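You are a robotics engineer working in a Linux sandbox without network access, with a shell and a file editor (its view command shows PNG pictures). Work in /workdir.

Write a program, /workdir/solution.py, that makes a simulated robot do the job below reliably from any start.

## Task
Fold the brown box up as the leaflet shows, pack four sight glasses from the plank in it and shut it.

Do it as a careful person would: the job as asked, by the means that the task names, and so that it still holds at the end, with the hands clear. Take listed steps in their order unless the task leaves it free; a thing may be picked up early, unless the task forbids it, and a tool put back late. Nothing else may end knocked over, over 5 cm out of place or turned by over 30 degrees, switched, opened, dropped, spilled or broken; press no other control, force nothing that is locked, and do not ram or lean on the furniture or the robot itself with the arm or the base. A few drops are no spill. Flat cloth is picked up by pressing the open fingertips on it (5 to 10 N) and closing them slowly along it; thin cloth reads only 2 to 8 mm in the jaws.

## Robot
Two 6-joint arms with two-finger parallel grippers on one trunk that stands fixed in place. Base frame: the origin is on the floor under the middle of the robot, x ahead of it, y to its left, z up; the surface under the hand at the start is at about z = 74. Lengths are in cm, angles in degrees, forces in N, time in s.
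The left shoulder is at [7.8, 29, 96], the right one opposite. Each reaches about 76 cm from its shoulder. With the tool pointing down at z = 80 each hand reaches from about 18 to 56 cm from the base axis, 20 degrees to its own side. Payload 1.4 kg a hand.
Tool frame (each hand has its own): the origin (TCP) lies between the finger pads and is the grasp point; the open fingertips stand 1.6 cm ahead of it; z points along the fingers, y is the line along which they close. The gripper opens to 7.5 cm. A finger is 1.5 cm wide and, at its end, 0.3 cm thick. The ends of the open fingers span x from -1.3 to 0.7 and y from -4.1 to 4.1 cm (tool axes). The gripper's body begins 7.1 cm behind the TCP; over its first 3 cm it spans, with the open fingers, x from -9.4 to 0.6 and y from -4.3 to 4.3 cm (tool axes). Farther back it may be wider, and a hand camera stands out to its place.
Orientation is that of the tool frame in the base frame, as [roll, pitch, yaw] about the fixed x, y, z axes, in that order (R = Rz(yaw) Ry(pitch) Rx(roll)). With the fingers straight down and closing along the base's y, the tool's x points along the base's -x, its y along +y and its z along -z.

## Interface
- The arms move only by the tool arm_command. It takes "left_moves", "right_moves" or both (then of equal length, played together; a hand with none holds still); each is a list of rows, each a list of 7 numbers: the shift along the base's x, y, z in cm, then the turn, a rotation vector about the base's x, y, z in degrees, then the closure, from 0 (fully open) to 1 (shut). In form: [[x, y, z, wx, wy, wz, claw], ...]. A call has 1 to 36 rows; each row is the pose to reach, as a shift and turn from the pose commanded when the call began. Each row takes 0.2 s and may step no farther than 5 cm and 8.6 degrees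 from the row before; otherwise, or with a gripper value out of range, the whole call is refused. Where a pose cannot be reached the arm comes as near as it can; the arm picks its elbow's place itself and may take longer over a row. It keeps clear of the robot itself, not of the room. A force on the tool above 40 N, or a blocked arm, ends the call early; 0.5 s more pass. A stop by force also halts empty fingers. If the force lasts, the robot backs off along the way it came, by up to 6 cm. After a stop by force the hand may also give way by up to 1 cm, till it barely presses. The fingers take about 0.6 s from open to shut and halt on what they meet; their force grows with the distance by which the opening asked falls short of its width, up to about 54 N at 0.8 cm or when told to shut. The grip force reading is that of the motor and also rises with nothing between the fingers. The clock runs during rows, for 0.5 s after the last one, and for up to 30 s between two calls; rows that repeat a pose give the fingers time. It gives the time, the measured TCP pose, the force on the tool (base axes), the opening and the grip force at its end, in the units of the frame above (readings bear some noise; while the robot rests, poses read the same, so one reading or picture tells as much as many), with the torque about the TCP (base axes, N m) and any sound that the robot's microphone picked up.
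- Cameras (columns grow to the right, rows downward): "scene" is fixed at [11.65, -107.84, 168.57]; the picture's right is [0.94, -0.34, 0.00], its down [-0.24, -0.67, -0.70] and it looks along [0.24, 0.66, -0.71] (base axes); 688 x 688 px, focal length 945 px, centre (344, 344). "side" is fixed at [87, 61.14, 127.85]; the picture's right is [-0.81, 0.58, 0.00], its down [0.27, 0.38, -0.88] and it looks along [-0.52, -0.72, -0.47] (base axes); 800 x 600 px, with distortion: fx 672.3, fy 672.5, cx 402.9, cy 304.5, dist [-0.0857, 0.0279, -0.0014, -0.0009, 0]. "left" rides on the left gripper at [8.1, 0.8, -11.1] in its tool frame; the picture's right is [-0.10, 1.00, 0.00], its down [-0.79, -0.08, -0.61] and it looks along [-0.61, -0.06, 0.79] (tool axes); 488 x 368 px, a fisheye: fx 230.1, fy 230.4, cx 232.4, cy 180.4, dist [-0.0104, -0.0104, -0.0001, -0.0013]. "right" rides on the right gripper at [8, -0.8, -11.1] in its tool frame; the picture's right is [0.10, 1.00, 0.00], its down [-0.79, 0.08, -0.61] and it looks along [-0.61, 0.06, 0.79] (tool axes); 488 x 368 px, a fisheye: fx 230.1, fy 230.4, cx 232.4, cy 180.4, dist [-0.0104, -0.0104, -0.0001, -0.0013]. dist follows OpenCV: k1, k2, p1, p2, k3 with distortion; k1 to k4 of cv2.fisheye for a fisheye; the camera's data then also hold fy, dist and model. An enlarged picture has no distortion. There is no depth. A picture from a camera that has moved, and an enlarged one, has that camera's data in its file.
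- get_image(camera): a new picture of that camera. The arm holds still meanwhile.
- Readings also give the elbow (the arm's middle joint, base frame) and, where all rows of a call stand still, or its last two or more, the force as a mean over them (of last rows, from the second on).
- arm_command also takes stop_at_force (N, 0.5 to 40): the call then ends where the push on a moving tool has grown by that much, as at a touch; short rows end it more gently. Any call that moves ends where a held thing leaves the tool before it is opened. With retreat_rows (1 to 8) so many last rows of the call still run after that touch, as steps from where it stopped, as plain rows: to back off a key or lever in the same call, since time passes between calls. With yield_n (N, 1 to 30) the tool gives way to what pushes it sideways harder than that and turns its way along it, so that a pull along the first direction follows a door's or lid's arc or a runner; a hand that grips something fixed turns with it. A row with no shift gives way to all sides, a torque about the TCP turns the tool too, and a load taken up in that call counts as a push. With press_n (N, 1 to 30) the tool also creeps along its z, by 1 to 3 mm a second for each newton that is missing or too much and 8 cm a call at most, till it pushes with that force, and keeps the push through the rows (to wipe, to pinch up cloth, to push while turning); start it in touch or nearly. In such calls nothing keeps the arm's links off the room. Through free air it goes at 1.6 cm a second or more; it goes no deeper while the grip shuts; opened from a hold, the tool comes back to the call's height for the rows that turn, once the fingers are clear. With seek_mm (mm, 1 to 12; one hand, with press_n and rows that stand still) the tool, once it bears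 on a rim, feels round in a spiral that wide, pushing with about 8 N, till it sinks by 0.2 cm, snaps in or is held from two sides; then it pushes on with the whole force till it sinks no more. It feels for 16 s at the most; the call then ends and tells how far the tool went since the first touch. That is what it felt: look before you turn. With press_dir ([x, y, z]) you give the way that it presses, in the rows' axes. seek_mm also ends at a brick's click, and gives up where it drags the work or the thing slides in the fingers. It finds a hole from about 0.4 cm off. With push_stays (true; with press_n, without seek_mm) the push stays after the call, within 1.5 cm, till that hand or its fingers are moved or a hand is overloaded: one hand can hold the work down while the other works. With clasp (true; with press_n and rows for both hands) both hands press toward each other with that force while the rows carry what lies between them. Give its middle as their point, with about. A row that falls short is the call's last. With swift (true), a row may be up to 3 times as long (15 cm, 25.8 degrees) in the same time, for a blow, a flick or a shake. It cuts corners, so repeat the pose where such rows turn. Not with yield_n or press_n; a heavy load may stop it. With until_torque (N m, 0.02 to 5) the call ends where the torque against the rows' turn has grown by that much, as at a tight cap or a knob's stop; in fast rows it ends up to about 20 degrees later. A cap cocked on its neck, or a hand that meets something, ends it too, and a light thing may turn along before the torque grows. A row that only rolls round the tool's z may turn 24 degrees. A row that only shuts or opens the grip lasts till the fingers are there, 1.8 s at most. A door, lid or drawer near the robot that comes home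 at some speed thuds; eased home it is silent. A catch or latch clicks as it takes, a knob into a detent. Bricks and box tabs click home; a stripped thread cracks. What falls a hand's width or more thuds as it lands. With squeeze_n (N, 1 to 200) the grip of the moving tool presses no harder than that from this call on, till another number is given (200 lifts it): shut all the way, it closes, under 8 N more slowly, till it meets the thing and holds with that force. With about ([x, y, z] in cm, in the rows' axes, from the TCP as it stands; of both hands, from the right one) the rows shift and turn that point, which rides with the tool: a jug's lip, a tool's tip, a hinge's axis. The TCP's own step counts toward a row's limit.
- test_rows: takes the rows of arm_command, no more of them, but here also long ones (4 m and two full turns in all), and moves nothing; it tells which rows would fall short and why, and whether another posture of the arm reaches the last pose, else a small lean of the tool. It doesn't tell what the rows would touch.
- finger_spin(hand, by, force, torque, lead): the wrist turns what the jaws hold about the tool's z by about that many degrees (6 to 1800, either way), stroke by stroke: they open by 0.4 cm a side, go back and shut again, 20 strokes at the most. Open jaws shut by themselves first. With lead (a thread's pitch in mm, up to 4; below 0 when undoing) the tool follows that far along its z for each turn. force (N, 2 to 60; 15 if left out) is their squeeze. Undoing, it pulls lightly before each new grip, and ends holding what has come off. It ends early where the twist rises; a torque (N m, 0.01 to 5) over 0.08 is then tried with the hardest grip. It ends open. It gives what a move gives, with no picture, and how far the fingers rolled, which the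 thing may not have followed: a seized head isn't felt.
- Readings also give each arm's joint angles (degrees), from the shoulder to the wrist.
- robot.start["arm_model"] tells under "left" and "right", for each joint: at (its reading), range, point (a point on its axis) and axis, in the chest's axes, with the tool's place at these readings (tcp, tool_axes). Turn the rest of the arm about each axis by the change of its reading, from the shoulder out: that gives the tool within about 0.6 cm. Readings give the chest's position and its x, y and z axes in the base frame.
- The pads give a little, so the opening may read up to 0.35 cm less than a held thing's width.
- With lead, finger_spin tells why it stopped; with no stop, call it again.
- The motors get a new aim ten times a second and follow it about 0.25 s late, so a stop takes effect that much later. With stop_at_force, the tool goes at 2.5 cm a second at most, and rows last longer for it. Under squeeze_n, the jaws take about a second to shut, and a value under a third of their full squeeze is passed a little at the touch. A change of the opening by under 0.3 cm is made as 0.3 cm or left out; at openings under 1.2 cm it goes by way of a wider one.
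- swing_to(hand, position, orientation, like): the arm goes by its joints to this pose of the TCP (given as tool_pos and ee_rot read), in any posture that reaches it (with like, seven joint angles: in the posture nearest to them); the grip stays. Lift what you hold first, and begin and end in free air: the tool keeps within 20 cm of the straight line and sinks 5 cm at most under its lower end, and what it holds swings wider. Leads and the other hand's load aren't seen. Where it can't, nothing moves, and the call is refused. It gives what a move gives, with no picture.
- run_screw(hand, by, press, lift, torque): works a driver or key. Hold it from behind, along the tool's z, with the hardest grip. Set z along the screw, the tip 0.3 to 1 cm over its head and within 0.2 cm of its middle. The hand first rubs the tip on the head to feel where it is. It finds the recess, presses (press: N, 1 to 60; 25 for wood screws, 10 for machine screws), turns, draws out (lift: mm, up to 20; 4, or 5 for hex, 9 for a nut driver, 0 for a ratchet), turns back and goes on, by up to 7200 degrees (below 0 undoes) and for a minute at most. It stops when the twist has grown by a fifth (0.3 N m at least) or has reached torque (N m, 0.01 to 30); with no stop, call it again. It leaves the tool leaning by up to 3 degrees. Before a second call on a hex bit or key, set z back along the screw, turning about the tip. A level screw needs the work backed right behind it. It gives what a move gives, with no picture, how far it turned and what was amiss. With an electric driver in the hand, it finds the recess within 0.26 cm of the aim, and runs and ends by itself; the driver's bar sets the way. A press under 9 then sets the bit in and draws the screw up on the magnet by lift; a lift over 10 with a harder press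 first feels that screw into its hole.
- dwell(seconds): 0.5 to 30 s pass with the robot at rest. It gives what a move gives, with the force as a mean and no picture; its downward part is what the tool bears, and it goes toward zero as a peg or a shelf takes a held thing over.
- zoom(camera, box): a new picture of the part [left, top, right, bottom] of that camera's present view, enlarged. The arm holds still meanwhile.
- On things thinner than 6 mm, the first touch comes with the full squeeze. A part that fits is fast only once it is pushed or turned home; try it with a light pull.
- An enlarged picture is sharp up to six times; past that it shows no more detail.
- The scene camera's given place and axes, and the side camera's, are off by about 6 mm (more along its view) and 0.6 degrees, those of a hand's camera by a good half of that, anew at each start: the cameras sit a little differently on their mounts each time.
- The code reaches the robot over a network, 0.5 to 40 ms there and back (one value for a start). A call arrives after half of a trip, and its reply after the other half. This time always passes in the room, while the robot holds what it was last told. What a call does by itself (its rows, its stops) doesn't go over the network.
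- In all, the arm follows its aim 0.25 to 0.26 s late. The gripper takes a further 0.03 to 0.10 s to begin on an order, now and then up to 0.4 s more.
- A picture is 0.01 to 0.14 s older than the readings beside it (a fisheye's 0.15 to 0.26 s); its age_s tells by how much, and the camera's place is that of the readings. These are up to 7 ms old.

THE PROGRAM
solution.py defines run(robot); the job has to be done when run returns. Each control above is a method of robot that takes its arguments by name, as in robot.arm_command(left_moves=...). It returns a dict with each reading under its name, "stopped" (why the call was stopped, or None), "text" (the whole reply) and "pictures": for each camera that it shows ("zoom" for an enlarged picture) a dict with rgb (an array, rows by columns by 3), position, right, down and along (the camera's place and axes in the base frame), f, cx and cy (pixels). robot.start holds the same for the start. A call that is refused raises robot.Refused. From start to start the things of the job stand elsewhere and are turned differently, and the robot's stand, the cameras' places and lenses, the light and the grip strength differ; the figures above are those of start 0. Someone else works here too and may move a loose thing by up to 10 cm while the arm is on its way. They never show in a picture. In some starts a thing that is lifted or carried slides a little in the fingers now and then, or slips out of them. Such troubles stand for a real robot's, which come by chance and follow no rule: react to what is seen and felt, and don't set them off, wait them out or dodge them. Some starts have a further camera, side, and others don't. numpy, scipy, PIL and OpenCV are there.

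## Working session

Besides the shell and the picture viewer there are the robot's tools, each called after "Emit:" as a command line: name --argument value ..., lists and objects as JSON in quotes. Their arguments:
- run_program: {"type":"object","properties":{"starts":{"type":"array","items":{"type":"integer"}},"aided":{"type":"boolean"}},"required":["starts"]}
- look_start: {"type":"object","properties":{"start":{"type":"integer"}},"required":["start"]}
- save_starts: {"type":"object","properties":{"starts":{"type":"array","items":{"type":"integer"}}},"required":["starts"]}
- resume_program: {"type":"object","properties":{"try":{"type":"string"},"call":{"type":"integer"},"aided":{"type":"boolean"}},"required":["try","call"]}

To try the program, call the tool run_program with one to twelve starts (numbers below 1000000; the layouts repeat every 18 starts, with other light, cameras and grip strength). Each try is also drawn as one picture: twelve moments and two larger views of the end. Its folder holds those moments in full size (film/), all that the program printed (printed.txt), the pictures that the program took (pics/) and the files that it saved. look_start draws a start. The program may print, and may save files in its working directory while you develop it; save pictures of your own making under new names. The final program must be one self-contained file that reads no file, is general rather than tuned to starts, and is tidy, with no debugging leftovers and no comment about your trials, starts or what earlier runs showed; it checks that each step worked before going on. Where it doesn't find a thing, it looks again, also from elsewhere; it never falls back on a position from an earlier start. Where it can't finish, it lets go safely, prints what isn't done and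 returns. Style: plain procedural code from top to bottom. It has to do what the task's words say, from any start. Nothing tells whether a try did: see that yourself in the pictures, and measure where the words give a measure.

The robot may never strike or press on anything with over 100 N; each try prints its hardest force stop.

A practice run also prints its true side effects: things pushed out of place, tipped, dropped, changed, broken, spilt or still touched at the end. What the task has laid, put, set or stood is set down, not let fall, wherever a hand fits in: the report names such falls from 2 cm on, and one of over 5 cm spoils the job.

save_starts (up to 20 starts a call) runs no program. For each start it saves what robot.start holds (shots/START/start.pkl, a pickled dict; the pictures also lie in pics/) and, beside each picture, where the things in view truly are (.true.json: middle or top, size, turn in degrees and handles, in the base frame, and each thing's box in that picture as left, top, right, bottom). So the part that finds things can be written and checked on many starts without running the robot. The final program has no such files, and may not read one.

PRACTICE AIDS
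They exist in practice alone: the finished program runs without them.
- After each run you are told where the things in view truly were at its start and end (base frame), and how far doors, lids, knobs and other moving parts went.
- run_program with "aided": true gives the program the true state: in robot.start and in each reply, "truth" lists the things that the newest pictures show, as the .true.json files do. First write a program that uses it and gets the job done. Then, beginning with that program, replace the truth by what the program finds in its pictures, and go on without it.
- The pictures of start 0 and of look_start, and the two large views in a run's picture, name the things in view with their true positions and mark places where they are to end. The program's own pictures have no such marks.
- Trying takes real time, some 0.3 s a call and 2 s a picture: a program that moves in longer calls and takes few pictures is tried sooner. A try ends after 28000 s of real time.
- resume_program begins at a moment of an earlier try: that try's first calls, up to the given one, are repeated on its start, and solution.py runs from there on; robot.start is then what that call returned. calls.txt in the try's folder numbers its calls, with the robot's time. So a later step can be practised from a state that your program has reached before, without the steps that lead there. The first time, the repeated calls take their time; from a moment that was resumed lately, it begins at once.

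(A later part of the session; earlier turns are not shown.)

```bash
cd /workdir && cat p1.py p2.py
```

```text
"""Fold the mailer box, pack four sight glasses in it and shut it.

Lengths are in cm, angles in degrees and forces in N. A hand's place is that of the point midway between its
fingertips. The box frame stands on the table under the middle of the base: u runs along the front wall, away from
the robot, v points to the front wall and z up. Directions in the table's plane are azimuths: 0 is +u, 90 is +v.
"""
import re
from contextlib import suppress
from itertools import product
from types import SimpleNamespace

import cv2
import numpy as np
from scipy.optimize import least_squares
from scipy.spatial import cKDTree
from scipy.spatial.distance import cdist
from scipy.spatial.transform import Rotation

TABLE = 74.0
OPEN = 7.5
EX, EY, UP = np.eye(3)
ZERO = np.zeros(3)
HANDS = ('left', 'right')
OTHER = {'left': 'right', 'right': 'left'}
S = SimpleNamespace()  # all that is known about the arms, the table and the box


class Trouble(Exception):
    """A step has not gone as it should."""


# ---------------------------------------------------------------------------------------------- vectors and turns

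def sind(deg):
    return np.sin(np.radians(deg))


def cosd(deg):
    return np.cos(np.radians(deg))


def norm(v):
    return np.linalg.norm(v, axis=-1)


def unit(v):
    return np.asarray(v, float) / norm(v)


def rot(axis, deg):
    """The turn about an axis by an angle, or by each of many."""
    x, y, z = unit(axis)
    K = np.array([[0, -z, y], [z, 0, -x], [-y, x, 0]])
    a = np.radians(deg)[..., None, None]
    return np.eye(3) + np.sin(a) * K + (1 - np.cos(a)) * (K @ K)


def rotvec(R):
    return Rotation.from_matrix(R).as_rotvec(degrees=True)


def from_rotvec(v):
    return Rotation.from_rotvec(v, degrees=True).as_matrix()


def tool(camera, *leans):
    """Fingers down with the camera's side at an azimuth; each (azimuth, angle) then swings the tips that way."""
    R = rot(UP, camera) @ np.diag([1., -1, -1])
    for toward, deg in leans:
        R = rot((sind(toward), -cosd(toward), 0), deg) @ R
    return R


# ------------------------------------------------------------------------------------------------ model of an arm

BASE = {'left': np.array([6., 30, 96]), 'right': np.array([6., -30, 96])}
UPPER_ARM, FOREARM, ELBOW_KINK = 26.4, np.hypot(24.5, 6), np.degrees(np.arctan2(6, 24.5))
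LOWEST = np.array([-140, -88, ELBOW_KINK + 5, -88, -88, -118.])
HIGHEST = np.array([140, 118, 175, 88, 88, 118.])
STIFFNESS = np.array([260, 470, 330, 16, 18, 13.])  # of the joints, N m per radian
FRICTION = np.array([0, 0, 0, .6, .55, .6])  # how far it keeps the joints behind their motors
FLIP = np.diag([-1., 1, -1])
CAPSULES = [  # link (hand, wrist, forearm, upper arm), both ends, radius, the share of the opening that it moves by
    (0, (-.2, 0, -.4), (-1.2, 0, -6.6), .5, .5),
    (0, (-.2, 0, -.4), (-1.2, 0, -6.6), .5, -.5),
    (0, (-.5, 0, -7.6), (-9.5, 0, -7.6), 1.2, 0),
    (0, (1, 3.9, -10.3), (-9.5, 4.2, -8.9), .6, 0),
    (0, (1, -3.9, -10.3), (-9.5, -4.2, -8.9), .6, 0),
    (0, (-4.4, 0, -11.6), (-4.4, 0, -18.2), 2.9, 0),
    (0, (-2, 0, -12.8), (9, 0, -13.6), 1.2, 0),
    (1, (0, 0, 0), (.5, 0, -7.9), 3.3, 0),
    (1, (2.6, 0, -5), (7.2, 0, -7.1), 3.3, 0),
    (2, (-24.5, 0, .5), (.5, 0, 0), 4.1, 0),
    (3, (0, 0, 0), (0, 0, -26), 4.5, 0)]
BALL_AT = np.vstack([np.linspace(c[1], c[2], 8) for c in CAPSULES])
BALL_LINK, BALL_RADIUS, BALL_SHARE = (np.repeat([c[i] for c in CAPSULES], 8) for i in (0, 3, 4))


def links(hand, q):
    """For joint angles: the fingertips' place, the tool's axes, the joints' places and axes, the links' axes."""
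    q = np.asarray(q, float)
    plane = rot(UP, q[..., 0])
    upper = plane @ rot(EY, q[..., 1])
    fore = plane @ rot(EY, q[..., 1] + q[..., 2] - 90)
    wrist = plane @ rot(EY, q[..., 1] + q[..., 2] + q[..., 3] - 180)
    R = wrist @ rot(EX, q[..., 4]) @ rot(UP, q[..., 5]) @ FLIP
    shoulder = BASE[hand] + 2 * plane[..., 0]
    elbow = shoulder + UPPER_ARM * upper[..., 2]
    bend = elbow + fore @ [24.5, 0, 6]
    centre = bend - 7.4 * wrist[..., 2]
    places = np.stack([shoulder - 2 * plane[..., 0], shoulder, elbow, bend, centre, centre], -2)
    axes = np.stack([plane[..., 2], plane[..., 1], plane[..., 1], plane[..., 1], wrist[..., 0], -R[..., 2]], -2)
    return centre + R @ [4.4, 0, 18.23], R, places, axes, (wrist, fore, upper)


def solve(hand, p, R, least_bend=12):
    """Joint angles for a pose. Beyond reach the elbow's angle falls under the straight arm's."""
    d = p - R @ [4.4, 0, 18.23] - BASE[hand]
    q1 = np.degrees(np.arctan2(d[..., 1], d[..., 0]))
    M = rot(UP, -q1) @ R @ FLIP
    pitch = np.degrees(np.arctan2(M[..., 0, 2], M[..., 2, 2]))
    q5 = -np.degrees(np.arcsin(np.clip(M[..., 1, 2], -1, 1)))
    q6 = np.degrees(np.arctan2(M[..., 1, 0], M[..., 1, 1]))
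    r, z = norm(d[..., :2]) - 2 + 7.4 * sind(pitch), d[..., 2] + 7.4 * cosd(pitch)
    c = (r * r + z * z - UPPER_ARM ** 2 - FOREARM ** 2) / (2 * UPPER_ARM * FOREARM)
    bend = np.degrees(np.arccos(np.clip(c, -1, 1)) - np.arccosh(np.maximum(c, 1)))
    b = np.maximum(bend, least_bend)
    q2 = np.degrees(np.arctan2(r, z) - np.arctan2(FOREARM * sind(b), UPPER_ARM + FOREARM * cosd(b)))
    return np.stack([q1, q2, bend + ELBOW_KINK, pitch - q2 - b - ELBOW_KINK + 180, q5, q6], -1)


def motors_for(hand, p, R):
    """The motors' angles that truly bring the hand to a pose."""
    return solve(hand, p - S.error[hand][6:9], R) - S.error[hand][:6]


def pose_at(hand, q):
    """Where the hand truly is with the motors at these angles."""
    p, R = links(hand, q + S.error[hand][:6])[:2]
    return p + S.error[hand][6:9], R


def balls(hand, q, w, truly=True):
    """Centres of the balls that fill the arm: as it truly stands, or as the robot believes."""
    error = S.error[hand] * truly
    p, R, places, _, (wrist, fore, upper) = links(hand, q + error[:6])
    frames = np.stack([R, wrist, fore, upper], -3)[..., BALL_LINK, :, :]
    origins = np.stack([p, places[..., 3, :], places[..., 3, :], places[..., 2, :]], -2)[..., BALL_LINK, :]
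    return origins + np.einsum('...ij,...j->...i', frames, BALL_AT + w * BALL_SHARE[:, None] * EY) + error[6:9]


def shelf_gap(points):
    """How far points are from the shelf that carries the arms."""
    return norm(np.maximum(np.abs(points - [4.1, 0, 82.3]) - [12.2, 43, 2.6], 0))


def reach_room(hand, q):
    """How far a posture is from the joints' stops, from the straight arm and from the robot's body."""
    stops = np.minimum(q - LOWEST, HIGHEST - q).min(-1)
    stretch = (q[..., 2] - ELBOW_KINK - 12 + min(0, S.error[hand][2])) / 3
    b, radius = balls(hand, q, 0, False)[..., BALL_LINK < 2, :], BALL_RADIUS[BALL_LINK < 2]
    shelf = shelf_gap(b) - radius
    column = norm(b[..., :2] - BASE[hand][:2]) - radius - 4
    return np.minimum(np.minimum(stops, stretch), np.minimum(shelf, column).min(-1))


def arm_gap(hand, q, w):
    """The gap to the other arm."""
    other, gaps = OTHER[hand], []
    for truly in (True, False):
        mine = balls(hand, q, w, truly)
        d = cdist(mine.reshape(-1, 3), balls(other, S.motors[other], opening(other), truly)) - BALL_RADIUS
        gaps.append((d.min(1).reshape(mine.shape[:-1]) - BALL_RADIUS).min(-1))
    return np.minimum(*gaps)


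# ------------------------------------------------------------------------------------------------------- readings

def read_pose(hand, reading):
    R = Rotation.from_euler('xyz', reading[hand + '_ee_rot'], degrees=True).as_matrix()
    return np.array(reading[hand + '_tool_pos']) + 1.6 * R[:, 2], R


def pose(hand):
    return pose_at(hand, solve(hand, *read_pose(hand, S.reading), 0))


def here(hand):
    """Where the point of the tool that is being steered has got to."""
    p, R = pose(hand)
    return p + R @ S.aim[hand]['at']


def force(hand):
    return np.array(S.reading[hand + '_contact_force'])


def load_centre(hand):
    """Where the table bears the hand, from between its fingertips."""
    moment = 100 * np.array(S.reading[hand + '_moment']) + np.cross(-1.6 * pose(hand)[1][:, 2], force(hand))
    return np.cross(UP, moment) / max(5, force(hand)[2])


def opening(hand):
    return S.reading[hand + '_opening']


def grip(hand):
    return S.reading[hand + '_finger_force']


# --------------------------------------------------------------------------------------------------------- motion
# An aim is a dict: the point `at` of the tool is to be at p, with the tool's axes R and the opening w, while the
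# force F acts on it. `bias` is what the joints are given on top to overcome their friction. A waypoint holds the
# entries that change, and may ask for at least n rows.

STILL = dict(n=2)  # a waypoint that lets the joints settle


def take_over(hand, w):
    """Go on from where the hand is, as the robot does after a stop."""
    S.sent[hand] = read_pose(hand, S.reading)
    S.motors[hand] = solve(hand, *S.sent[hand], 0)
    S.lead[hand] = S.motors[hand], np.zeros(6)
    at = S.aim[hand]['at'] if hand in S.aim else ZERO
    p, R = pose(hand)
    S.aim[hand] = dict(p=p + R @ at, R=R, w=w, F=ZERO, at=at, bias=np.zeros(6))


def steer_by(hand, at):
    aim = S.aim[hand]
    S.aim[hand] = dict(aim, p=aim['p'] + aim['R'] @ (at - aim['at']), at=at)


def command_for(hand, aim):
    """The motors' angles for an aim, allowing for the joints' give under its force."""
    q = motors_for(hand, aim['p'] - aim['R'] @ aim['at'], aim['R'])
    q[2] = max(q[2], ELBOW_KINK + 12 - S.error[hand][2])
    places, axes = links(hand, q)[2:4]
    torque = np.sum(axes * np.cross((aim['p'] - places) / 100, aim['F']), 1)
    return q - np.degrees(torque / STIFFNESS) + aim['bias']


def overcome_friction(hand, q):
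    """Lead each joint by what its friction takes, in the way that it last moved."""
    before, lead = S.lead[hand]
    S.lead[hand] = q, np.clip(lead + 4 * (q - before), -FRICTION, FRICTION)
    return np.clip(q + S.lead[hand][1], LOWEST + .3, HIGHEST - .3)


def strides(a, b, step, turn):
    """How many rows it takes from one pose to another."""
    return int(np.ceil(max(norm(b[0] - a[0]) / step, norm(rotvec(b[1] @ a[1].T)) / turn, 1e-3)))


def aims_through(hand, waypoints, step, turn):
    aims, a = [], S.aim[hand]
    for waypoint in waypoints:
        b = {key: waypoint.get(key, a[key]) for key in a}
        n = max(waypoint.get('n', 1), strides(*(links(hand, command_for(hand, x)) for x in (a, b)), step, turn))
        for t in np.arange(1, n + 1) / n:
            aim = {key: a[key] + t * (b[key] - a[key]) for key in a}
            aims.append(dict(aim, R=from_rotvec(t * rotvec(b['R'] @ a['R'].T)) @ a['R']))
        a = b
    return aims


def move_hands(waypoints, step=3.5, turn=7.5, **options):
    """Take one hand or both through waypoints. Tells whether they got through without a stop by force."""
    aims = {hand: aims_through(hand, ways, step, turn) for hand, ways in waypoints.items()}
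    rows, last = [], {hand: S.motors[hand] for hand in aims}
    for i in range(max(map(len, aims.values()))):
        aim = {hand: aims[hand][min(i, len(aims[hand]) - 1)] for hand in aims}
        q = {hand: overcome_friction(hand, command_for(hand, aim[hand])) for hand in aims}
        n = max(strides(links(hand, last[hand]), links(hand, q[hand]), 4.5, 8.45) for hand in aims)
        n += n > 1
        rows += [{hand: (aim[hand], last[hand] + (q[hand] - last[hand]) * k / n) for hand in aims}
                 for k in range(1, n + 1)]
        last = q
    while rows:
        batch, moves = rows[:36], {}
        for hand in aims:
            (p0, R0), (p, R) = S.sent[hand], links(hand, [row[hand][1] for row in batch])[:2]
            claw = [np.clip(1 - row[hand][0]['w'] / OPEN, 0, 1) for row in batch]
            shift = p - p0 - 1.6 * (R[..., 2] - R0[:, 2])
            moves[hand + '_moves'] = np.c_[shift, rotvec(R @ R0.T), claw].tolist()
        S.reading = S.robot.arm_command(**moves, **options)
        S.heard += str(S.reading.get('heard', ''))
        for hand in aims:
            S.aim[hand], S.motors[hand] = batch[-1][hand]
            S.sent[hand] = links(hand, S.motors[hand])[:2]
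        short = [str(text) for key, text in S.reading.items() if 'out of reach' in key]
        why = S.reading['stopped'] or ' '.join(short)
        if why:
            for hand in HANDS if 'limit' in why else aims:
                take_over(hand, S.aim[hand]['w'])
            if any(float(cm) > 3 for cm in re.findall(r'short by ([\d.]+) cm', why)):
                raise Trouble('an arm could not get where it was sent')
            if S.reading['stopped'] and 'left the tool' not in why:
                return False
            rest = rows[int(re.search(r'row (\d+)', why)[1]) - (not short):]
            return not rest or move_hands({hand: [row[hand][0] for row in rest] for hand in aims}, 4.4, 8.4, **options)
        rows = rows[36:]
    return True


def move(hand, *waypoints, **options):
    return move_hands({hand: waypoints}, **options)


def wait(seconds):
    S.reading = S.robot.dwell(seconds=seconds)
    S.heard += str(S.reading.get('heard', ''))


def trim(hand, tries=3):
    """Take out what sag and friction leave between the hand and its aim."""
    for _ in range(tries):
        aim = S.aim[hand]
        if norm(aim['p'] - here(hand)) < .15:
            return
        places, axes = links(hand, S.motors[hand])[2:4]
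        effect = np.c_[np.radians(np.cross(axes, aim['p'] - places)), .12 * axes]
        off = np.r_[aim['p'] - here(hand), .12 * rotvec(aim['R'] @ pose(hand)[1].T)]
        change = np.linalg.solve(effect @ effect.T + .001 * np.eye(6), effect @ off)
        bias = aim['bias'] + change / max(1, np.abs(change).max() / 3)
        move(hand, dict(bias=bias / max(1, np.abs(bias).max() / 6)))


def touch_down(hand, height):
    """Sink in small steps till something of about this height bears the hand."""
    before = force(hand)[2]
    for _ in range(14):
        move(hand, dict(p=S.aim[hand]['p'] - .2 * UP))
        z = here(hand)[2]
        if force(hand)[2] - before > (4 if z < height + .3 else 9) and z - S.aim[hand]['p'][2] > .05:
            return
    raise Trouble('the hand found nothing to bear on')


def press(hand, newtons, tries=4):
    """Press down with this force where the hand stands."""
    move(hand, dict(p=here(hand), F=newtons * UP, n=3))
    for _ in range(tries):
        missing = newtons * UP - force(hand)
        if norm(missing) < 2.5:
            return
        move(hand, dict(p=here(hand), F=S.aim[hand]['F'] + .6 * missing, n=2))


def keep_pressing(hand, newtons):
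    """The force to ask for next so that the hand goes on pressing down this hard."""
    return S.aim[hand]['F'] + .7 * (newtons - force(hand)[2]) * UP


def land(hand, p, R, at=ZERO, high=4):
    """Set a point of the open hand down on p."""
    move(hand, dict(p=p + high * UP, R=R, w=OPEN, F=ZERO, at=at), STILL)
    trim(hand, 1)
    move(hand, dict(p=p + .8 * UP), STILL, step=1.5)
    trim(hand, 2)
    touch_down(hand, p[2])
< truncated lines 363-403 >
... panels[name] = parent, (s * crease[0], crease[1]), way, [(s * u, v) for u, v in outline][::s]
    return panels


def rim_points():
    """Points along both faces of all panels' edges, the edges' directions there, and the panels' numbers."""
    rows = []
    for i, (_, _, _, outline) in enumerate(PANELS.values()):
        for a, b in zip(np.array(outline), np.roll(outline, -1, 0)):
            n = max(2, int(norm(b - a) / .45))
            rows += [[*(a + (k + .5) / n * (b - a)), z, *unit(b - a), 0, i] for z in (0, CARD) for k in range(n)]
    rows = np.array(rows)
    return rows[:, :3], rows[:, 3:6], rows[:, 6].astype(int)


def face_points():
    """Points spread evenly over all panels, and the panels' numbers."""
    rows = np.array([(u, v, CARD / 2, i) for i, panel in enumerate(PANELS.values())
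                     for u, v in product(np.arange(-12, 12.1, 1.2), np.arange(-32.5, 18, 1.2))
                     if cv2.pointPolygonTest(np.float32(panel[3]), (u, v), False) >= 0])
    return rows[:, :3], rows[:, 3].astype(int)


CARD = .3
SIDES = {1: 'far', -1: 'near'}
PANELS = die_cut()
RIM, RIM_WAY, RIM_PANEL = rim_points()
FACE, FACE_PANEL = face_points()


def box_frame(box):
    return (rot(UP, box['psi']) @ rot(EX, -box['pitch']) @ rot(EY, box['roll']),
            np.array([box['x'], box['y'], TABLE + box['z']]))


def frame_numbers(B, origin):
    """The entries of a state that put the box frame there."""
    psi, tip, roll = Rotation.from_matrix(B).as_euler('ZXY', degrees=True)
    return dict(x=origin[0], y=origin[1], z=origin[2] - TABLE, psi=psi, pitch=-tip, roll=roll)


def panel_frames(box):
    """For each panel the turn and shift that take it from the flat drawing to its place in the room."""
    frames = {None: box_frame(box)}
    for name, (parent, crease, way, _) in PANELS.items():
        R, t = frames[parent]
        if box.get(name):
            Q, a = rot((way[1], -way[0], 0), box[name]), np.array([*crease, CARD / 2])
            R, t = R @ Q, t + R @ (a - Q @ a)
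        frames[name] = R, t
    del frames[None]
    return frames


def in_room(box, points, panels):
    R, t = map(np.array, zip(*panel_frames(box).values()))
    return np.einsum('nij,nj->ni', R[panels], points) + t[panels]


def point(u, v, z):
    B, origin = box_frame(S.box)
    return origin + B @ [u, v, z]


def vector(u, v, z):
    return box_frame(S.box)[0] @ [u, v, z]


def facing(camera, *leans):
    return box_frame(S.box)[0] @ tool(camera, *leans)


# ------------------------------------------------------------------------------------------------------- pictures

def true_camera(name, picture, read, error):
    """A camera's place and axes, given how far the arm and the camera's mount are off."""
    position, axes = picture['position'], np.c_[picture['right'], picture['down'], picture['along']]
    if name not in HANDS:
        return position + error[9:12], from_rotvec(error[12:]) @ axes
    p, R = links(name, solve(name, *read, 0) + error[:6])[:2]
    on_tool = read[1].T @ (position - read[0]) + error[9:12]
    return p + error[6:9] + R @ on_tool, R @ from_rotvec(error[12:]) @ read[1].T @ axes


def to_pixels(view, camera, points):
    x, y, z = np.moveaxis((points - camera[0]) @ camera[1], -1, 0)
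    lens = view['picture']
    if lens.get('model') == 'fisheye':
        r = np.hypot(x, y) + 1e-9
        angle = np.minimum(np.arctan2(r, z), 1.7)
        scale = angle * np.polyval([*lens['dist'][::-1], 1], angle * angle) / r
    else:
        scale = 1 / np.maximum(z, 1e-3)
    return np.stack([lens['cx'] + lens['f'] * x * scale, lens['cy'] + lens.get('fy', lens['f']) * y * scale], -1)


def sample(image, pixels):
    flat = np.clip(pixels, -9, 9999).reshape(-1, 1, 2).astype(np.float32) - .5
    parts = [cv2.remap(image, flat[i:i + 30000], None, cv2.INTER_LINEAR) for i in range(0, len(flat), 30000)]
    return np.concatenate(parts).reshape(pixels.shape[:-1])


def blur(image, sigma):
    return cv2.GaussianBlur(image.astype(np.float32), (0, 0), sigma)


TABLE_COLOUR = np.array([64, 85, 69])  # in white light


def make_view(name, picture, reading):
    """A picture with its camera and with maps of what looks like card, table, robot and glass, and of its gradients."""
    rgb = blur(picture['rgb'], .7)
    r, g, b = np.moveaxis(rgb, -1, 0)
    green = (g > 1.1 * r) & (g > 1.04 * b) & (g > 25)
    if green.sum() > 2000:
        S.gain[name] = TABLE_COLOUR / np.median(rgb[green], 0)
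    r, g, b = np.moveaxis(rgb * S.gain.get(name, 1), -1, 0)
    red, yellow, light = (r - g) / (r + g + 12), (g - b) / (g + b + 12), (r + g + b) / 3
    brown = np.minimum(red / .08, yellow / .11) * (yellow < .35)
    colour = np.hypot(red, yellow)
    blind = (colour < .075) & (light < 100) | (light < 16)
    slopes = np.gradient(np.log(blur(picture['rgb'].mean(2), .8) + 12))[::-1]
    read = read_pose(name, reading) if name in HANDS else None
    return dict(name=name, picture=picture, read=read, camera=true_camera(name, picture, read, S.error[name]),
                brown=brown, colour=colour, blind=np.float32(blind), table=np.float32((red < -.07) & (yellow > 0)),
                card=np.float32(np.where(blind, 0, np.where(brown > .55, 1, -1))),
                blue=np.clip((b - r) / 100, 0, 1) * (b > g + 8), slopes=slopes)


def look(*names):
    """Views from cameras, once the arms have come to rest."""
    wait(.5)
    return [make_view(name, S.robot.get_image(camera=name)['pictures'][name], S.reading) for name in names]


# ------------------------------------------------------------------------------- fitting the model to the pictures

def nudged(view, box):
    """The camera of a view with the small errors that a fit has allowed it."""
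    d = [box.get((id(view), i), 0) for i in range(6)]
    return view['camera'][0] + d[:3], from_rotvec(d[3:]) @ view['camera'][1]


def silhouette(view, pixels, scale, with_edges):
    mask = np.zeros(np.multiply(view['brown'].shape, scale), np.uint8)
    corners = np.int32(np.round((scale * np.clip(pixels, -3000, 3000) - .5) * 16))
    for i in range(len(PANELS)):
        low, high = (corners[(RIM_PANEL == i) & (RIM[:, 2] == z)] for z in (0, CARD))
        cv2.fillPoly(mask, [low], 1, shift=4)
        cv2.fillPoly(mask, [high], 1, shift=4)
        for quad in np.stack([low, high, np.roll(high, 1, 0), np.roll(low, 1, 0)], 1) if with_edges else ():
            cv2.fillConvexPoly(mask, quad, 1, shift=4)
    return mask.astype(np.float32)


def cover(views, box):
    """The area of card that the model covers in the views, less the area of other things."""
    rim = in_room(box, RIM, RIM_PANEL)
    return sum((silhouette(v, to_pixels(v, v['camera'], rim), 1, False) * v['card']).sum() for v in views)


def rim_in_view(view, box):
    """The rim points' pixels, the rim's normals there, and whether it is seen from the side."""
    camera = nudged(view, box)
    pixels = to_pixels(view, camera, in_room(box, RIM, RIM_PANEL))
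    along = to_pixels(view, camera, in_room(box, RIM + .2 * RIM_WAY, RIM_PANEL)) - pixels
    return pixels, along[:, ::-1] * [1, -1] / (norm(along)[:, None] + 1e-9), norm(along) > .25


def outline(view, box):
    """The rim points on the model's silhouette: their numbers, pixels and outward normals."""
    pixels, normal, sideways = rim_in_view(view, box)
    probes = pixels[:, None] + normal[:, None] * np.array([-4, -1.2, 1.2, 4])[:, None]
    inside = sample(silhouette(view, pixels, 2, True), 2 * probes) > .5
    side = 1 * (inside[:, 1] & ~inside[:, 2] & ~inside[:, 3]) - (inside[:, 2] & ~inside[:, 1] & ~inside[:, 0])
    shown = (pixels > 3).all(1) & (pixels < np.array(view['brown'].shape[::-1]) - 3).all(1)
    i = np.flatnonzero((side != 0) & shown & sideways)
    return i, pixels[i], normal[i] * side[i, None]


def card_edges(view, pixels, normals, reach):
    """Whether the card ends within reach along each normal, and where."""
    steps = np.arange(-reach - 3, reach + 3.6, .5)
    probes = pixels[:, None] + normals[:, None] * steps[:, None]
    brown, blind = sample(view['brown'], probes), sample(view['blind'], probes)
    j = np.arange(6, len(steps) - 7)
    inside, outside = np.maximum(brown[:, j - 3], brown[:, j - 5]), np.minimum(brown[:, j + 4], brown[:, j + 6])
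    middle = (np.minimum(inside, 1.1) + outside) / 2
    ends = (inside > .7) & (outside < .45) & (brown[:, j] >= middle) & (brown[:, j + 1] < middle)
    ends &= np.minimum(blind[:, j + 4], blind[:, j + 7]) < .5
    at = steps[j] + .5 * (brown[:, j] - middle) / np.maximum(brown[:, j] - brown[:, j + 1], 1e-6)
    nearest = np.argmin(np.where(ends, np.abs(steps[j]), 1e3), 1)
    return ends.any(1), at[np.arange(len(pixels)), nearest]


def fit(views, box, spread, reaches=(14, 8, 5, 3, 3)):
    """Change the state, within its spread, till its silhouette lies on the card's edges.

    Gives the state, the covariance of the entries in `spread`, and whether the views bear the state out.
    """
    spreads = {**spread, **{(id(v), i): .08 if i < 3 else .25 for v in views for i in range(6)}}
    names, sigma = list(spreads), np.array(list(spreads.values()), float)
    start = np.array([box.get(name, 0.) for name in names])
    values, firmness = start, np.diag(sigma ** -2)

    def state(values):
        return {**box, **dict(zip(names, values))}

    def misfit(values):
        x = state(values)
        return np.concatenate([np.sum((to_pixels(v, nudged(v, x), in_room(x, RIM[i], RIM_PANEL[i])) - to) * n, 1)
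                               for v, i, to, n in found])

    for reach in reaches:
        found = []
        for view in views:
            i, pixels, normals = outline(view, state(values))
            if len(i):
                ok, at = card_edges(view, pixels, normals, reach)
                found.append((view, i[ok], (pixels + at[:, None] * normals)[ok], normals[ok]))
        if sum(len(f[1]) for f in found) < 10:
            break
        off = misfit(values)
        J = np.array([misfit(values + .05 * e) - off for e in np.eye(len(names))]).T / .05
        change, scale = np.zeros(len(names)), max(.6, reach / 4)
        for _ in range(5):
            weight = (1 + ((off + J @ change) / scale) ** 2) ** -2 / (2 * scale) ** 2
            firmness = J.T @ (J * weight[:, None]) + np.diag(sigma ** -2)
            change = -np.linalg.solve(firmness, J.T @ (weight * off) + (values - start) / sigma ** 2)
        values = values + change
    good, bad = agreement(views, state(values))
    n = len(spread)
    return ({**box, **dict(zip(spread, values))}, np.linalg.inv(firmness)[:n, :n], good > 50 and bad < .2 * good)


def agreement(views, box):
    """How many points of the silhouette the views bear out, and how many they contradict."""
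    good = bad = 0
    for view in views:
        i, pixels, normals = outline(view, box)
        if len(i):
            ok = card_edges(view, pixels, normals, 2)[0]
            probes = pixels + normals * np.array([-3, 3, 8, 14, 22])[:, None, None]
            table = sample(view['table'], probes) > .9
            wrong = table[0] | (sample(view['card'], probes[1]) > .9) & table[2:].any(0)
            good, bad = good + ok.sum(), bad + (wrong & ~ok).sum()
    return good, bad


def search(views, box, reach, turn):
    """States, the likeliest first, with the box shifted and turned on the table to where the views show card."""
    steps = np.linspace(-reach, reach, 2 * min(17, round(reach)) + 1)
    shifts = np.array([(x, y, 0) for x, y in product(steps, steps)])
    found = []
    for psi in box['psi'] + np.arange(-turn, turn + 1, 5):
        points = in_room(dict(box, psi=psi), FACE[::4], FACE_PANEL[::4]) + shifts[:, None]
        score = sum(sample(v['card'], to_pixels(v, v['camera'], points)).sum(1) for v in views)
        x, y, _ = shifts[np.argmax(score)]
        found.append((score.max(), dict(box, x=box['x'] + x, y=box['y'] + y, psi=(psi + 180) % 360 - 180)))
    return [state for _, state in sorted(found, key=lambda f: -f[0])]


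def credit(views, box):
    good, bad = agreement(views, box)
    return good - 2 * bad


def measure(views, box, spread, guesses):
    """Fit the state, starting from each of the guessed angles of some panels; gives what `fit` does for the best."""
    for name, angles in guesses.items():
        fits = [fit(views, dict(box, **{name: angle}), spread)[0] for angle in angles]
        box = max(fits, key=lambda x: credit(views, x))
    return fit(views, box, spread)


ON_TABLE = dict(x=2, y=2, psi=5)


def see(spread=None, guesses=None, cameras=HANDS):
    """Bring the box's state up to date. If it is not where it was, search for it with the scene camera too."""
    spread, guesses = {**ON_TABLE, **(spread or {})}, guesses or {}
    views = look(*cameras)
    box, _, sure = measure(views, S.box, spread, guesses)
    if not sure:
        views += look(*(name for name in (*HANDS, 'scene') if name not in cameras))
        tries = [measure(views, x, spread, guesses) for x in [S.box] + search(views, S.box, 14, 25)[:3]]
        box, _, sure = max(tries, key=lambda t: (t[2], cover(views, t[0])))
    if not sure:
        raise Trouble('the box is not to be seen as it should be')
    S.box = box
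    return views


def flap_angle(views, name):
    """The angle at which a flap's rim lies on edges in the pictures, also where it stands before other card."""
    _, crease, way, _ = PANELS[name]
    i = (RIM_PANEL == list(PANELS).index(name)) & ((RIM[:, :2] - crease) @ way > .8)

    def merit(angle):
        box = dict(S.box, **{name: angle})
        total = credit(views, box) / 80
        for view in views:
            pixels, normals, _ = rim_in_view(view, box)
            probes = pixels[i] + normals[i] * np.arange(-1.5, 2)[:, None, None]
            slope = np.abs(sum(sample(image, probes) * n for image, n in zip(view['slopes'], normals[i].T))).max(0)
            total += np.mean(np.minimum(slope / .06, 1) * (sample(view['brown'], probes).max(0) > .6))
        return total

    return max(np.arange(0., 112, 4), key=merit)


GLASS_RADIUS, GLASS_HEIGHT, PLANK_HEIGHT = 2.6, 2., .8


def find_glasses(views, floor):
    """Middles of the blue rings that stand on something of this height."""
    xs, ys = np.arange(10, 75, .15), np.arange(-45, 50, .15)
    grid = np.stack(np.meshgrid(xs, ys, TABLE + floor + GLASS_HEIGHT, indexing='ij'), -1)[:, :, 0]
    r = np.hypot(*np.mgrid[-22:23, -22:23]) * .15
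    ring, rest = np.abs(r - GLASS_RADIUS + .3) < .25, (np.abs(r - GLASS_RADIUS - .4) < .25) | (r < 1.3)
    kernel = np.float32(ring / ring.sum() - rest / rest.sum())
    score = np.max([cv2.filter2D(sample(v['blue'], to_pixels(v, v['camera'], grid)), -1, kernel) for v in views], 0)
    glasses, least = [], max(.12, .25 * score.max())
    while score.max() > least:
        middle = grid[np.unravel_index(np.argmax(score), score.shape)]
        glasses.append(middle - GLASS_HEIGHT / 2 * UP)
        score[norm(grid - middle) < 1.8 * GLASS_RADIUS] = 0
    return glasses
```

```bash
cd /workdir && sed -n 360,374p p1.py; sed -n 1,32p p2.py; cat p3.py
```

```text
    move(hand, dict(p=p + .8 * UP), STILL, step=1.5)
    trim(hand, 2)
    touch_down(hand, p[2])


def lift(hand, height=8):
    """Stop pressing and rise till the fingertips are this high over the table."""
    steer_by(hand, ZERO)
    p = S.aim[hand]['p']
    move(hand, dict(F=ZERO), dict(p=p + max(0, TABLE + height - p[2]) * UP, bias=np.zeros(6)))


def let_go(hand, w=4.):
    move(hand, dict(p=here(hand), w=w, F=ZERO, n=3), squeeze_n=200)
    lift(hand)


# ----------------------------------------------------------------------------------------------- model of the box
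# The box's state is a dict: the place x, y, z of its frame, the turns psi, pitch and roll, and each panel's angle.

def die_cut():
    """For each panel: the panel it hangs on, a point of the crease, the way it lies when flat, and its outline."""
    def mirrored(half):
        return half + [(-u, v) for u, v in half[::-1]]

    panels = {
        'base': (None, (0, 0), (0, 1), mirrored([(8.25, -8.68), (8.25, 8.65)])),
        'front': ('base', (0, 8.65), (0, 1), mirrored([(8.3, 8.65), (8.3, 12.97)])),
        'top': ('front', (0, 12.97), (0, 1), mirrored([(7.85, 12.97), (7.85, 13.72)])),
        'inner': ('top', (0, 13.72), (0, 1),
                  mirrored([(7.7, 13.72), (7.7, 17.7), (6.2, 17.7), (6.2, 18), (2.9, 18), (2.9, 17.7)])),
        'back': ('base', (0, -8.68), (0, -1), mirrored([(8.3, -13.05), (8.3, -8.68)])),
        'lid': ('back', (0, -13.05), (0, -1), mirrored([(7.78, -29.35), (7.78, -13.05)])),
        'tuck': ('lid', (0, -29.35), (0, -1), mirrored([(6.05, -32.8), (7.2, -29.35)]))}
    for s, side in SIDES.items():
        for name, parent, crease, way, outline in (
                (side, 'base', (8.25, 0), (s, 0), [(8.25, -8.35), (12.48, -8.35), (12.48, 8.35), (8.25, 8.35)]),
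                (side + ' front ear', side, (0, 8.33), (0, 1),
                 [(8.45, 8.33), (12.3, 8.33), (12.3, 11.9), (11.3, 13.9), (8.45, 13.9)]),
                (side + ' back ear', side, (0, -8.33), (0, -1),
                 [(8.45, -13.4), (11.3, -13.4), (12.3, -11.6), (12.3, -8.33), (8.45, -8.33)]),
                (side + ' wing', 'lid', (7.78, 0), (s, 0),
                 [(7.78, -28.7), (11.2, -27.4), (11.2, -17.7), (10.3, -15), (7.78, -13.65)])):
            panels[name] = parent, (s * crease[0], crease[1]), way, [(s * u, v) for u, v in outline][::s]
    return panels




# ------------------------------------------------------------------------------------- planning where the arms go

def path_room(hand, q, w, card):
    """For postures: the room to the arm's own limits, the other arm, the table's things, the box, and ahead."""
    b = balls(hand, q, w)
    return np.stack([reach_room(hand, q), arm_gap(hand, q, w), (b[..., 2] - BALL_RADIUS).min(-1) - TABLE - 5,
                     (card.query(b, distance_upper_bound=8)[0] - BALL_RADIUS).min(-1),
                     58 - (b[..., 0] + BALL_RADIUS).max(-1)], -1).clip(max=2)


def go(hand, p, R, w=None):
    """Take the hand to a pose through free air, by its joints and round whatever is in the way."""
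    steer_by(hand, ZERO)
    aim, card = S.aim[hand], cKDTree(in_room(S.box, FACE, FACE_PANEL))
    w = aim['w'] if w is None else w
    widest = max(w, opening(hand))
    ends = np.array([motors_for(hand, aim['p'], aim['R']), motors_for(hand, p, R)])
    ends[:, 2] = np.maximum(ends[:, 2], ELBOW_KINK + 12 - S.error[hand][2])
    room_at_ends = path_room(hand, ends, widest, card)
    chance, best, least = np.random.default_rng(0), None, np.inf
    corners = np.linspace(*ends, 4)
    for scatter, count in ((0, 1), (8, 30), (20, 60), (35, 60), (12, 40), (6, 40)):
        routes = np.repeat([corners if scatter > 15 or best is None else best], count, 0).astype(float)
        routes[:, 1:3] += scatter * (chance.normal(size=(count, 1, 6)) + .5 * chance.normal(size=(count, 2, 6)))
        q = np.concatenate([np.linspace(routes[:, i], routes[:, i + 1], 12, axis=1) for i in range(3)], 1)
        needed = np.min([room + .1 * np.abs(q - end).max(-1)[..., None] for end, room in zip(ends, room_at_ends)], 0)
        lack = (np.minimum(needed, 2) - path_room(hand, q, widest, card)).max((1, 2)).clip(0)
        cost = norm(np.diff(routes, axis=1)).sum(1) + 300 * lack
        if cost.min() < least:
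            best, least, short = routes[np.argmin(cost)], cost.min(), lack[np.argmin(cost)]
        if short < .4:
            break
    if short > 1.3 or room_at_ends[1, 1] < .3:
        raise Trouble(f'there is no free way for the {hand} hand')
    length = np.r_[0, np.cumsum(np.abs(np.diff(best, axis=0)).max(1) + 1e-6)]
    stops = np.linspace(0, length[-1], int(length[-1] / 4.5) + 2)[1:]
    q = np.array([np.interp(stops, length, joint) for joint in best.T]).T
    waypoints = [dict(p=p, R=R, w=w, F=ZERO, bias=np.zeros(6)) for p, R in zip(*pose_at(hand, q))]
    move(hand, *waypoints, STILL, step=4.4, turn=8.4)


def hover(hand, waypoint):
    """Go to a waypoint through free air and settle on it."""
    at = waypoint.get('at', ZERO)
    go(hand, waypoint['p'] - waypoint['R'] @ at, waypoint['R'], waypoint.get('w'))
    steer_by(hand, at)
    trim(hand)


def tip_poses(waypoints):
    return (np.array([x['p'] - x['R'] @ x.get('at', ZERO) for x in waypoints]), np.array([x['R'] for x in waypoints]))


def choose(hand, waypoints_for, choices, enough=4):
    """The first choice whose waypoints leave the arm enough room, or else the roomiest; a retry asks for more."""
    rooms = []
    for choice in choices:
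        waypoints = waypoints_for(choice)
        q = motors_for(hand, *tip_poses(waypoints))
        rooms.append(min(reach_room(hand, q).min(), 1.5 * arm_gap(hand, q, waypoints[0].get('w', OPEN)).min()))
    return choices[np.argmax(np.minimum(rooms, enough + 3 * S.retries))]


def viewpoint(target, azimuth, height, distance, roll=0):
    """A waypoint from which the hand's camera looks at a target past the open fingers."""
    R = tool(azimuth + roll, (azimuth + 180, 90 - height))
    R = R @ rot(EY, 12)
    return dict(p=target - distance * R @ rot(EY, -12) @ UP - R @ [8, 0, -12.7], R=R, w=OPEN)


def watch(hand, target, azimuths, heights, distances, aside=-np.inf):
    """Look at a target from the first of these places that suits the arm, the hand keeping to its own side."""
    ways = [viewpoint(target, azimuth, height, distance, roll) for distance, height, azimuth, roll
            in product(distances, heights, azimuths, (0, 45, -45, 90, -90))]
    q = motors_for(hand, *tip_poses(ways))
    off = (np.sign(BASE[hand][1]) * (balls(hand, q, OPEN)[..., 1] - target[1]))[:, BALL_LINK < 2].min(-1)
    room = path_room(hand, q, OPEN, cKDTree(in_room(S.box, FACE, FACE_PANEL))).min(-1)
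    way = ways[np.argmax(np.min([reach_room(hand, q) / 2 - 1, room, (off - aside) / 3 + 2], 0))]
    go(hand, way['p'], way['R'], OPEN)


def stand_by(hand):
    """Have the idle hand watch the box from well off."""
    if hand == 'left':
        watch(hand, point(0, 0, 2), (95, 110, 125), (45, 36), (42, 48), 24)
    else:
        watch(hand, point(0, 0, 2), (245, 230, 215), (45, 37, 30), (42, 36), 14)


def take_stock(*names):
    """Look at the box from well off and find the angles of these panels anew."""
    for hand in HANDS:
        stand_by(hand)
    walls = [name for name in names if any(panel[0] == name for panel in PANELS.values()) or name == 'inner']
    views = see(dict.fromkeys(walls, 12), dict.fromkeys(walls, (8, 35, 62, 90)))
    S.box.update({name: flap_angle(views, name) for name in names if name not in walls})
    peek('stock', False)  # dev


def park(hand):
    """Take the hand out of the other's way."""
    go(hand, BASE[hand] * [1, 1.5, 1] + [24, 0, 0], tool(180))


# -------------------------------------------------------------------------- finding the blank, calibrating the arms

ERROR_SPREAD = np.repeat([3, 1.2, .25, .35], [6, 3, 3, 3])  # joints' offsets, the arm's place, mount's shift and turn
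FREE_POSE = dict(x=3, y=3, z=3, psi=6, pitch=8, roll=8)
FINGER_POINTS = np.array([[.65, -3.9, 0], [.65, 3.9, 0]])


def find_blank():
    """Find the flat blank with the scene camera; if the arms hide it, put them aside and look again."""
    for _ in range(2):
        views = look('scene')
        tries = [fit(views, x, ON_TABLE) for x in search(views, dict(S.box, x=42, y=-12, z=0, psi=0), 34, 180)[:6]]
        box, _, sure = max(tries, key=lambda t: (t[2], cover(views, t[0])))
        if sure:
            S.box = box
            return views
        for hand in HANDS:
            park(hand)
    raise Trouble('the flat box is nowhere to be seen')


def survey_poses(hand, count):
    """Poses from which the hand's camera sees the blank, as unlike each other as can be."""
    target = point(0, -8 if hand == 'right' else 3, 0)
    ways = [viewpoint(target, azimuth, height, 27, roll) for height, azimuth, roll
            in product((75, 58, 45), range(0, 360, 30), (0, 45, -45, 90, -90))]
    q = motors_for(hand, *tip_poses(ways))
    room = np.minimum(reach_room(hand, q) - 3, path_room(hand, q, OPEN, cKDTree([ZERO])).min(-1))
    good = list(np.flatnonzero((room >= min(2, np.sort(room)[-3 * count])) & (q[:, 1] > -25)))
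    chosen = good[:1]
    while len(chosen) < count:
        chosen.append(max(good, key=lambda i: norm((q[chosen] - q[i]) * [1.5, 1, 1, 1, 1.5, .6]).min()))
    return [ways[i] for i in sorted(chosen, key=lambda i: q[i, 5])]


def fingertip_pixels(views):
    """Where the open fingers' points are in a hand's pictures: they stay grey while the background changes."""
    view, colour = views[0], blur(np.mean([np.minimum(v['colour'], .2) for v in views], 0), .5)
    p, R = view['read']
    tips = []
    for x, y in np.int32(to_pixels(view, true_camera(view['name'], view['picture'], view['read'], np.zeros(15)),
                                   p + FINGER_POINTS @ R.T)):
        patch = colour[y - 22:y + 30, x - 22:x + 22]
        grey = np.uint8(patch < (np.median(patch[:8]) + np.percentile(patch, 3)) / 2)
        labels = cv2.connectedComponents(grey)[1]
        rows, columns = np.nonzero(labels == np.argmax(np.bincount(labels[grey > 0])))
        top = rows <= rows.min() + 1
        tips.append([x - 21.5 + columns[top].mean(), y - 22 + rows.min()])
    return np.array(tips)


def solve_errors(sightings):
    """The errors of arms and cameras, and the blank's place, that best explain how each view showed the blank."""
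    names = (*HANDS, 'scene')
    firsts = {hand: next(view for view, _, _ in sightings if view['name'] == hand) for hand in HANDS}
    tips = {hand: fingertip_pixels([view for view, _, _ in sightings if view['name'] == hand]) for hand in HANDS}

    def unpack(values):
        errors = dict(zip(names, values[3:].reshape(3, 15) * ERROR_SPREAD * [[1], [1], [2.5]]))
        return dict(S.box, x=values[0], y=values[1], psi=values[2]), errors

    def misfit(values):
        box, errors = unpack(values)
        (B, origin), parts = box_frame(box), []
        for view, seen, whiten in sightings:
            position, axes = true_camera(view['name'], view['picture'], view['read'], errors[view['name']])
            Q = view['camera'][1] @ axes.T
            shown = frame_numbers(Q @ B, view['camera'][0] + Q @ (origin - position))
            parts.append(whiten @ [(shown[key] - seen[key] + 180) % 360 - 180 for key in FREE_POSE])
        for hand, view in firsts.items():
            p, R = view['read']
            camera = true_camera(hand, view['picture'], view['read'], errors[hand] * (np.arange(15) >= 9))
            parts.append((to_pixels(view, camera, p + FINGER_POINTS @ R.T) - tips[hand]).ravel() / 1.2)
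        return np.concatenate([*parts, values[3:]])

    start = np.r_[S.box['x'], S.box['y'], S.box['psi'], np.zeros(45)]
    result = least_squares(misfit, least_squares(misfit, start, max_nfev=8).x, loss='soft_l1', f_scale=2, max_nfev=12)
    return *unpack(result.x), norm(result.fun[:6 * len(sightings)].reshape(-1, 6))


def sighting(view):
    """The blank's pose as one view shows it, and the matrix that weighs a misfit of it; None if it does not."""
    fits = [fit([view], x, FREE_POSE, (22, 14, 8, 5, 3, 3)) for x in [S.box, *search([view], S.box, 7, 10)[:3]]]
    box, covariance, sure = max(fits, key=lambda f: credit([view], f[0]))
    return (view, box, np.linalg.cholesky(np.linalg.inv(covariance)).T) if sure else None


def calibrate():
    """Look at the flat blank from many postures and work out how far the arms and cameras are from their readings."""
    views = find_blank()
    park('left')
    for hand in ('right', 'left'):
        for way in survey_poses(hand, 6):
            go(hand, way['p'], way['R'], OPEN)
            views += look(hand)
        park(hand)
    views += look('scene')
    sightings = [found for found in map(sighting, views) if found]
    while True:
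        names = [view['name'] for view, _, _ in sightings]
        if min(map(names.count, HANDS)) < 4 or names.count('scene') < 2:
            raise Trouble('the views of the flat box do not agree')
        box, errors, misfits = solve_errors(sightings)
        if misfits.max() < 6:
            break
        del sightings[np.argmax(misfits)]
    S.box, S.error = box, errors
    for view in views:
        view['camera'] = true_camera(view['name'], view['picture'], view['read'], errors[view['name']])
    for hand in HANDS:
        p, R = pose_at(hand, S.motors[hand])
        S.aim[hand] = dict(S.aim[hand], p=p, R=R)
    map_table(views)


MAP_ORIGIN, MAP_STEP, MAP_SHAPE = np.array([5., -85.]), .5, (150, 270)


def map_table(views):
    """Note where the table's near edge runs and how far each spot of the table is from other things."""
    cells = np.stack([*np.indices(MAP_SHAPE) * MAP_STEP + MAP_ORIGIN[:, None, None], np.full(MAP_SHAPE, TABLE)], -1)
    free = np.zeros(MAP_SHAPE, bool)
    for view in views:
        bare = sample(cv2.erode(view['table'], np.ones((3, 3))), to_pixels(view, view['camera'], cells)) > .5
        free |= bare & (norm(cells - view['camera'][0]) < 2.6 * (view['camera'][0][2] - TABLE))
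    middle = np.abs(cells[0, :, 1] - S.box['y']) < 30
    S.edge = np.percentile(cells[np.argmax(free, 0), 0, 0][middle & free.any(0)], 20) - MAP_STEP
    free |= cKDTree(in_room(S.box, FACE, FACE_PANEL)).query(cells)[0] < 2.2
    free |= cells[..., 0] < S.edge + 1.5
    S.clear = cv2.distanceTransform(np.uint8(free), cv2.DIST_L2, 5) * MAP_STEP


def clearance(points):
    """How far points are from the other things on the table, seen from above."""
    return sample(S.clear, (points[..., 1::-1] - MAP_ORIGIN[::-1]) / MAP_STEP + .5)


def begin(robot):
    S.robot, S.reading, S.heard, S.retries = robot, robot.start, '', 0
    S.error = {name: np.zeros(15) for name in (*HANDS, 'scene')}
    S.box = dict(x=0., y=0., z=-TABLE, psi=0., pitch=0., roll=0., **dict.fromkeys(PANELS, 0.))
    S.aim, S.sent, S.motors, S.lead, S.gain = {}, {}, {}, {}, {}
    for hand in HANDS:
        take_over(hand, OPEN)
```

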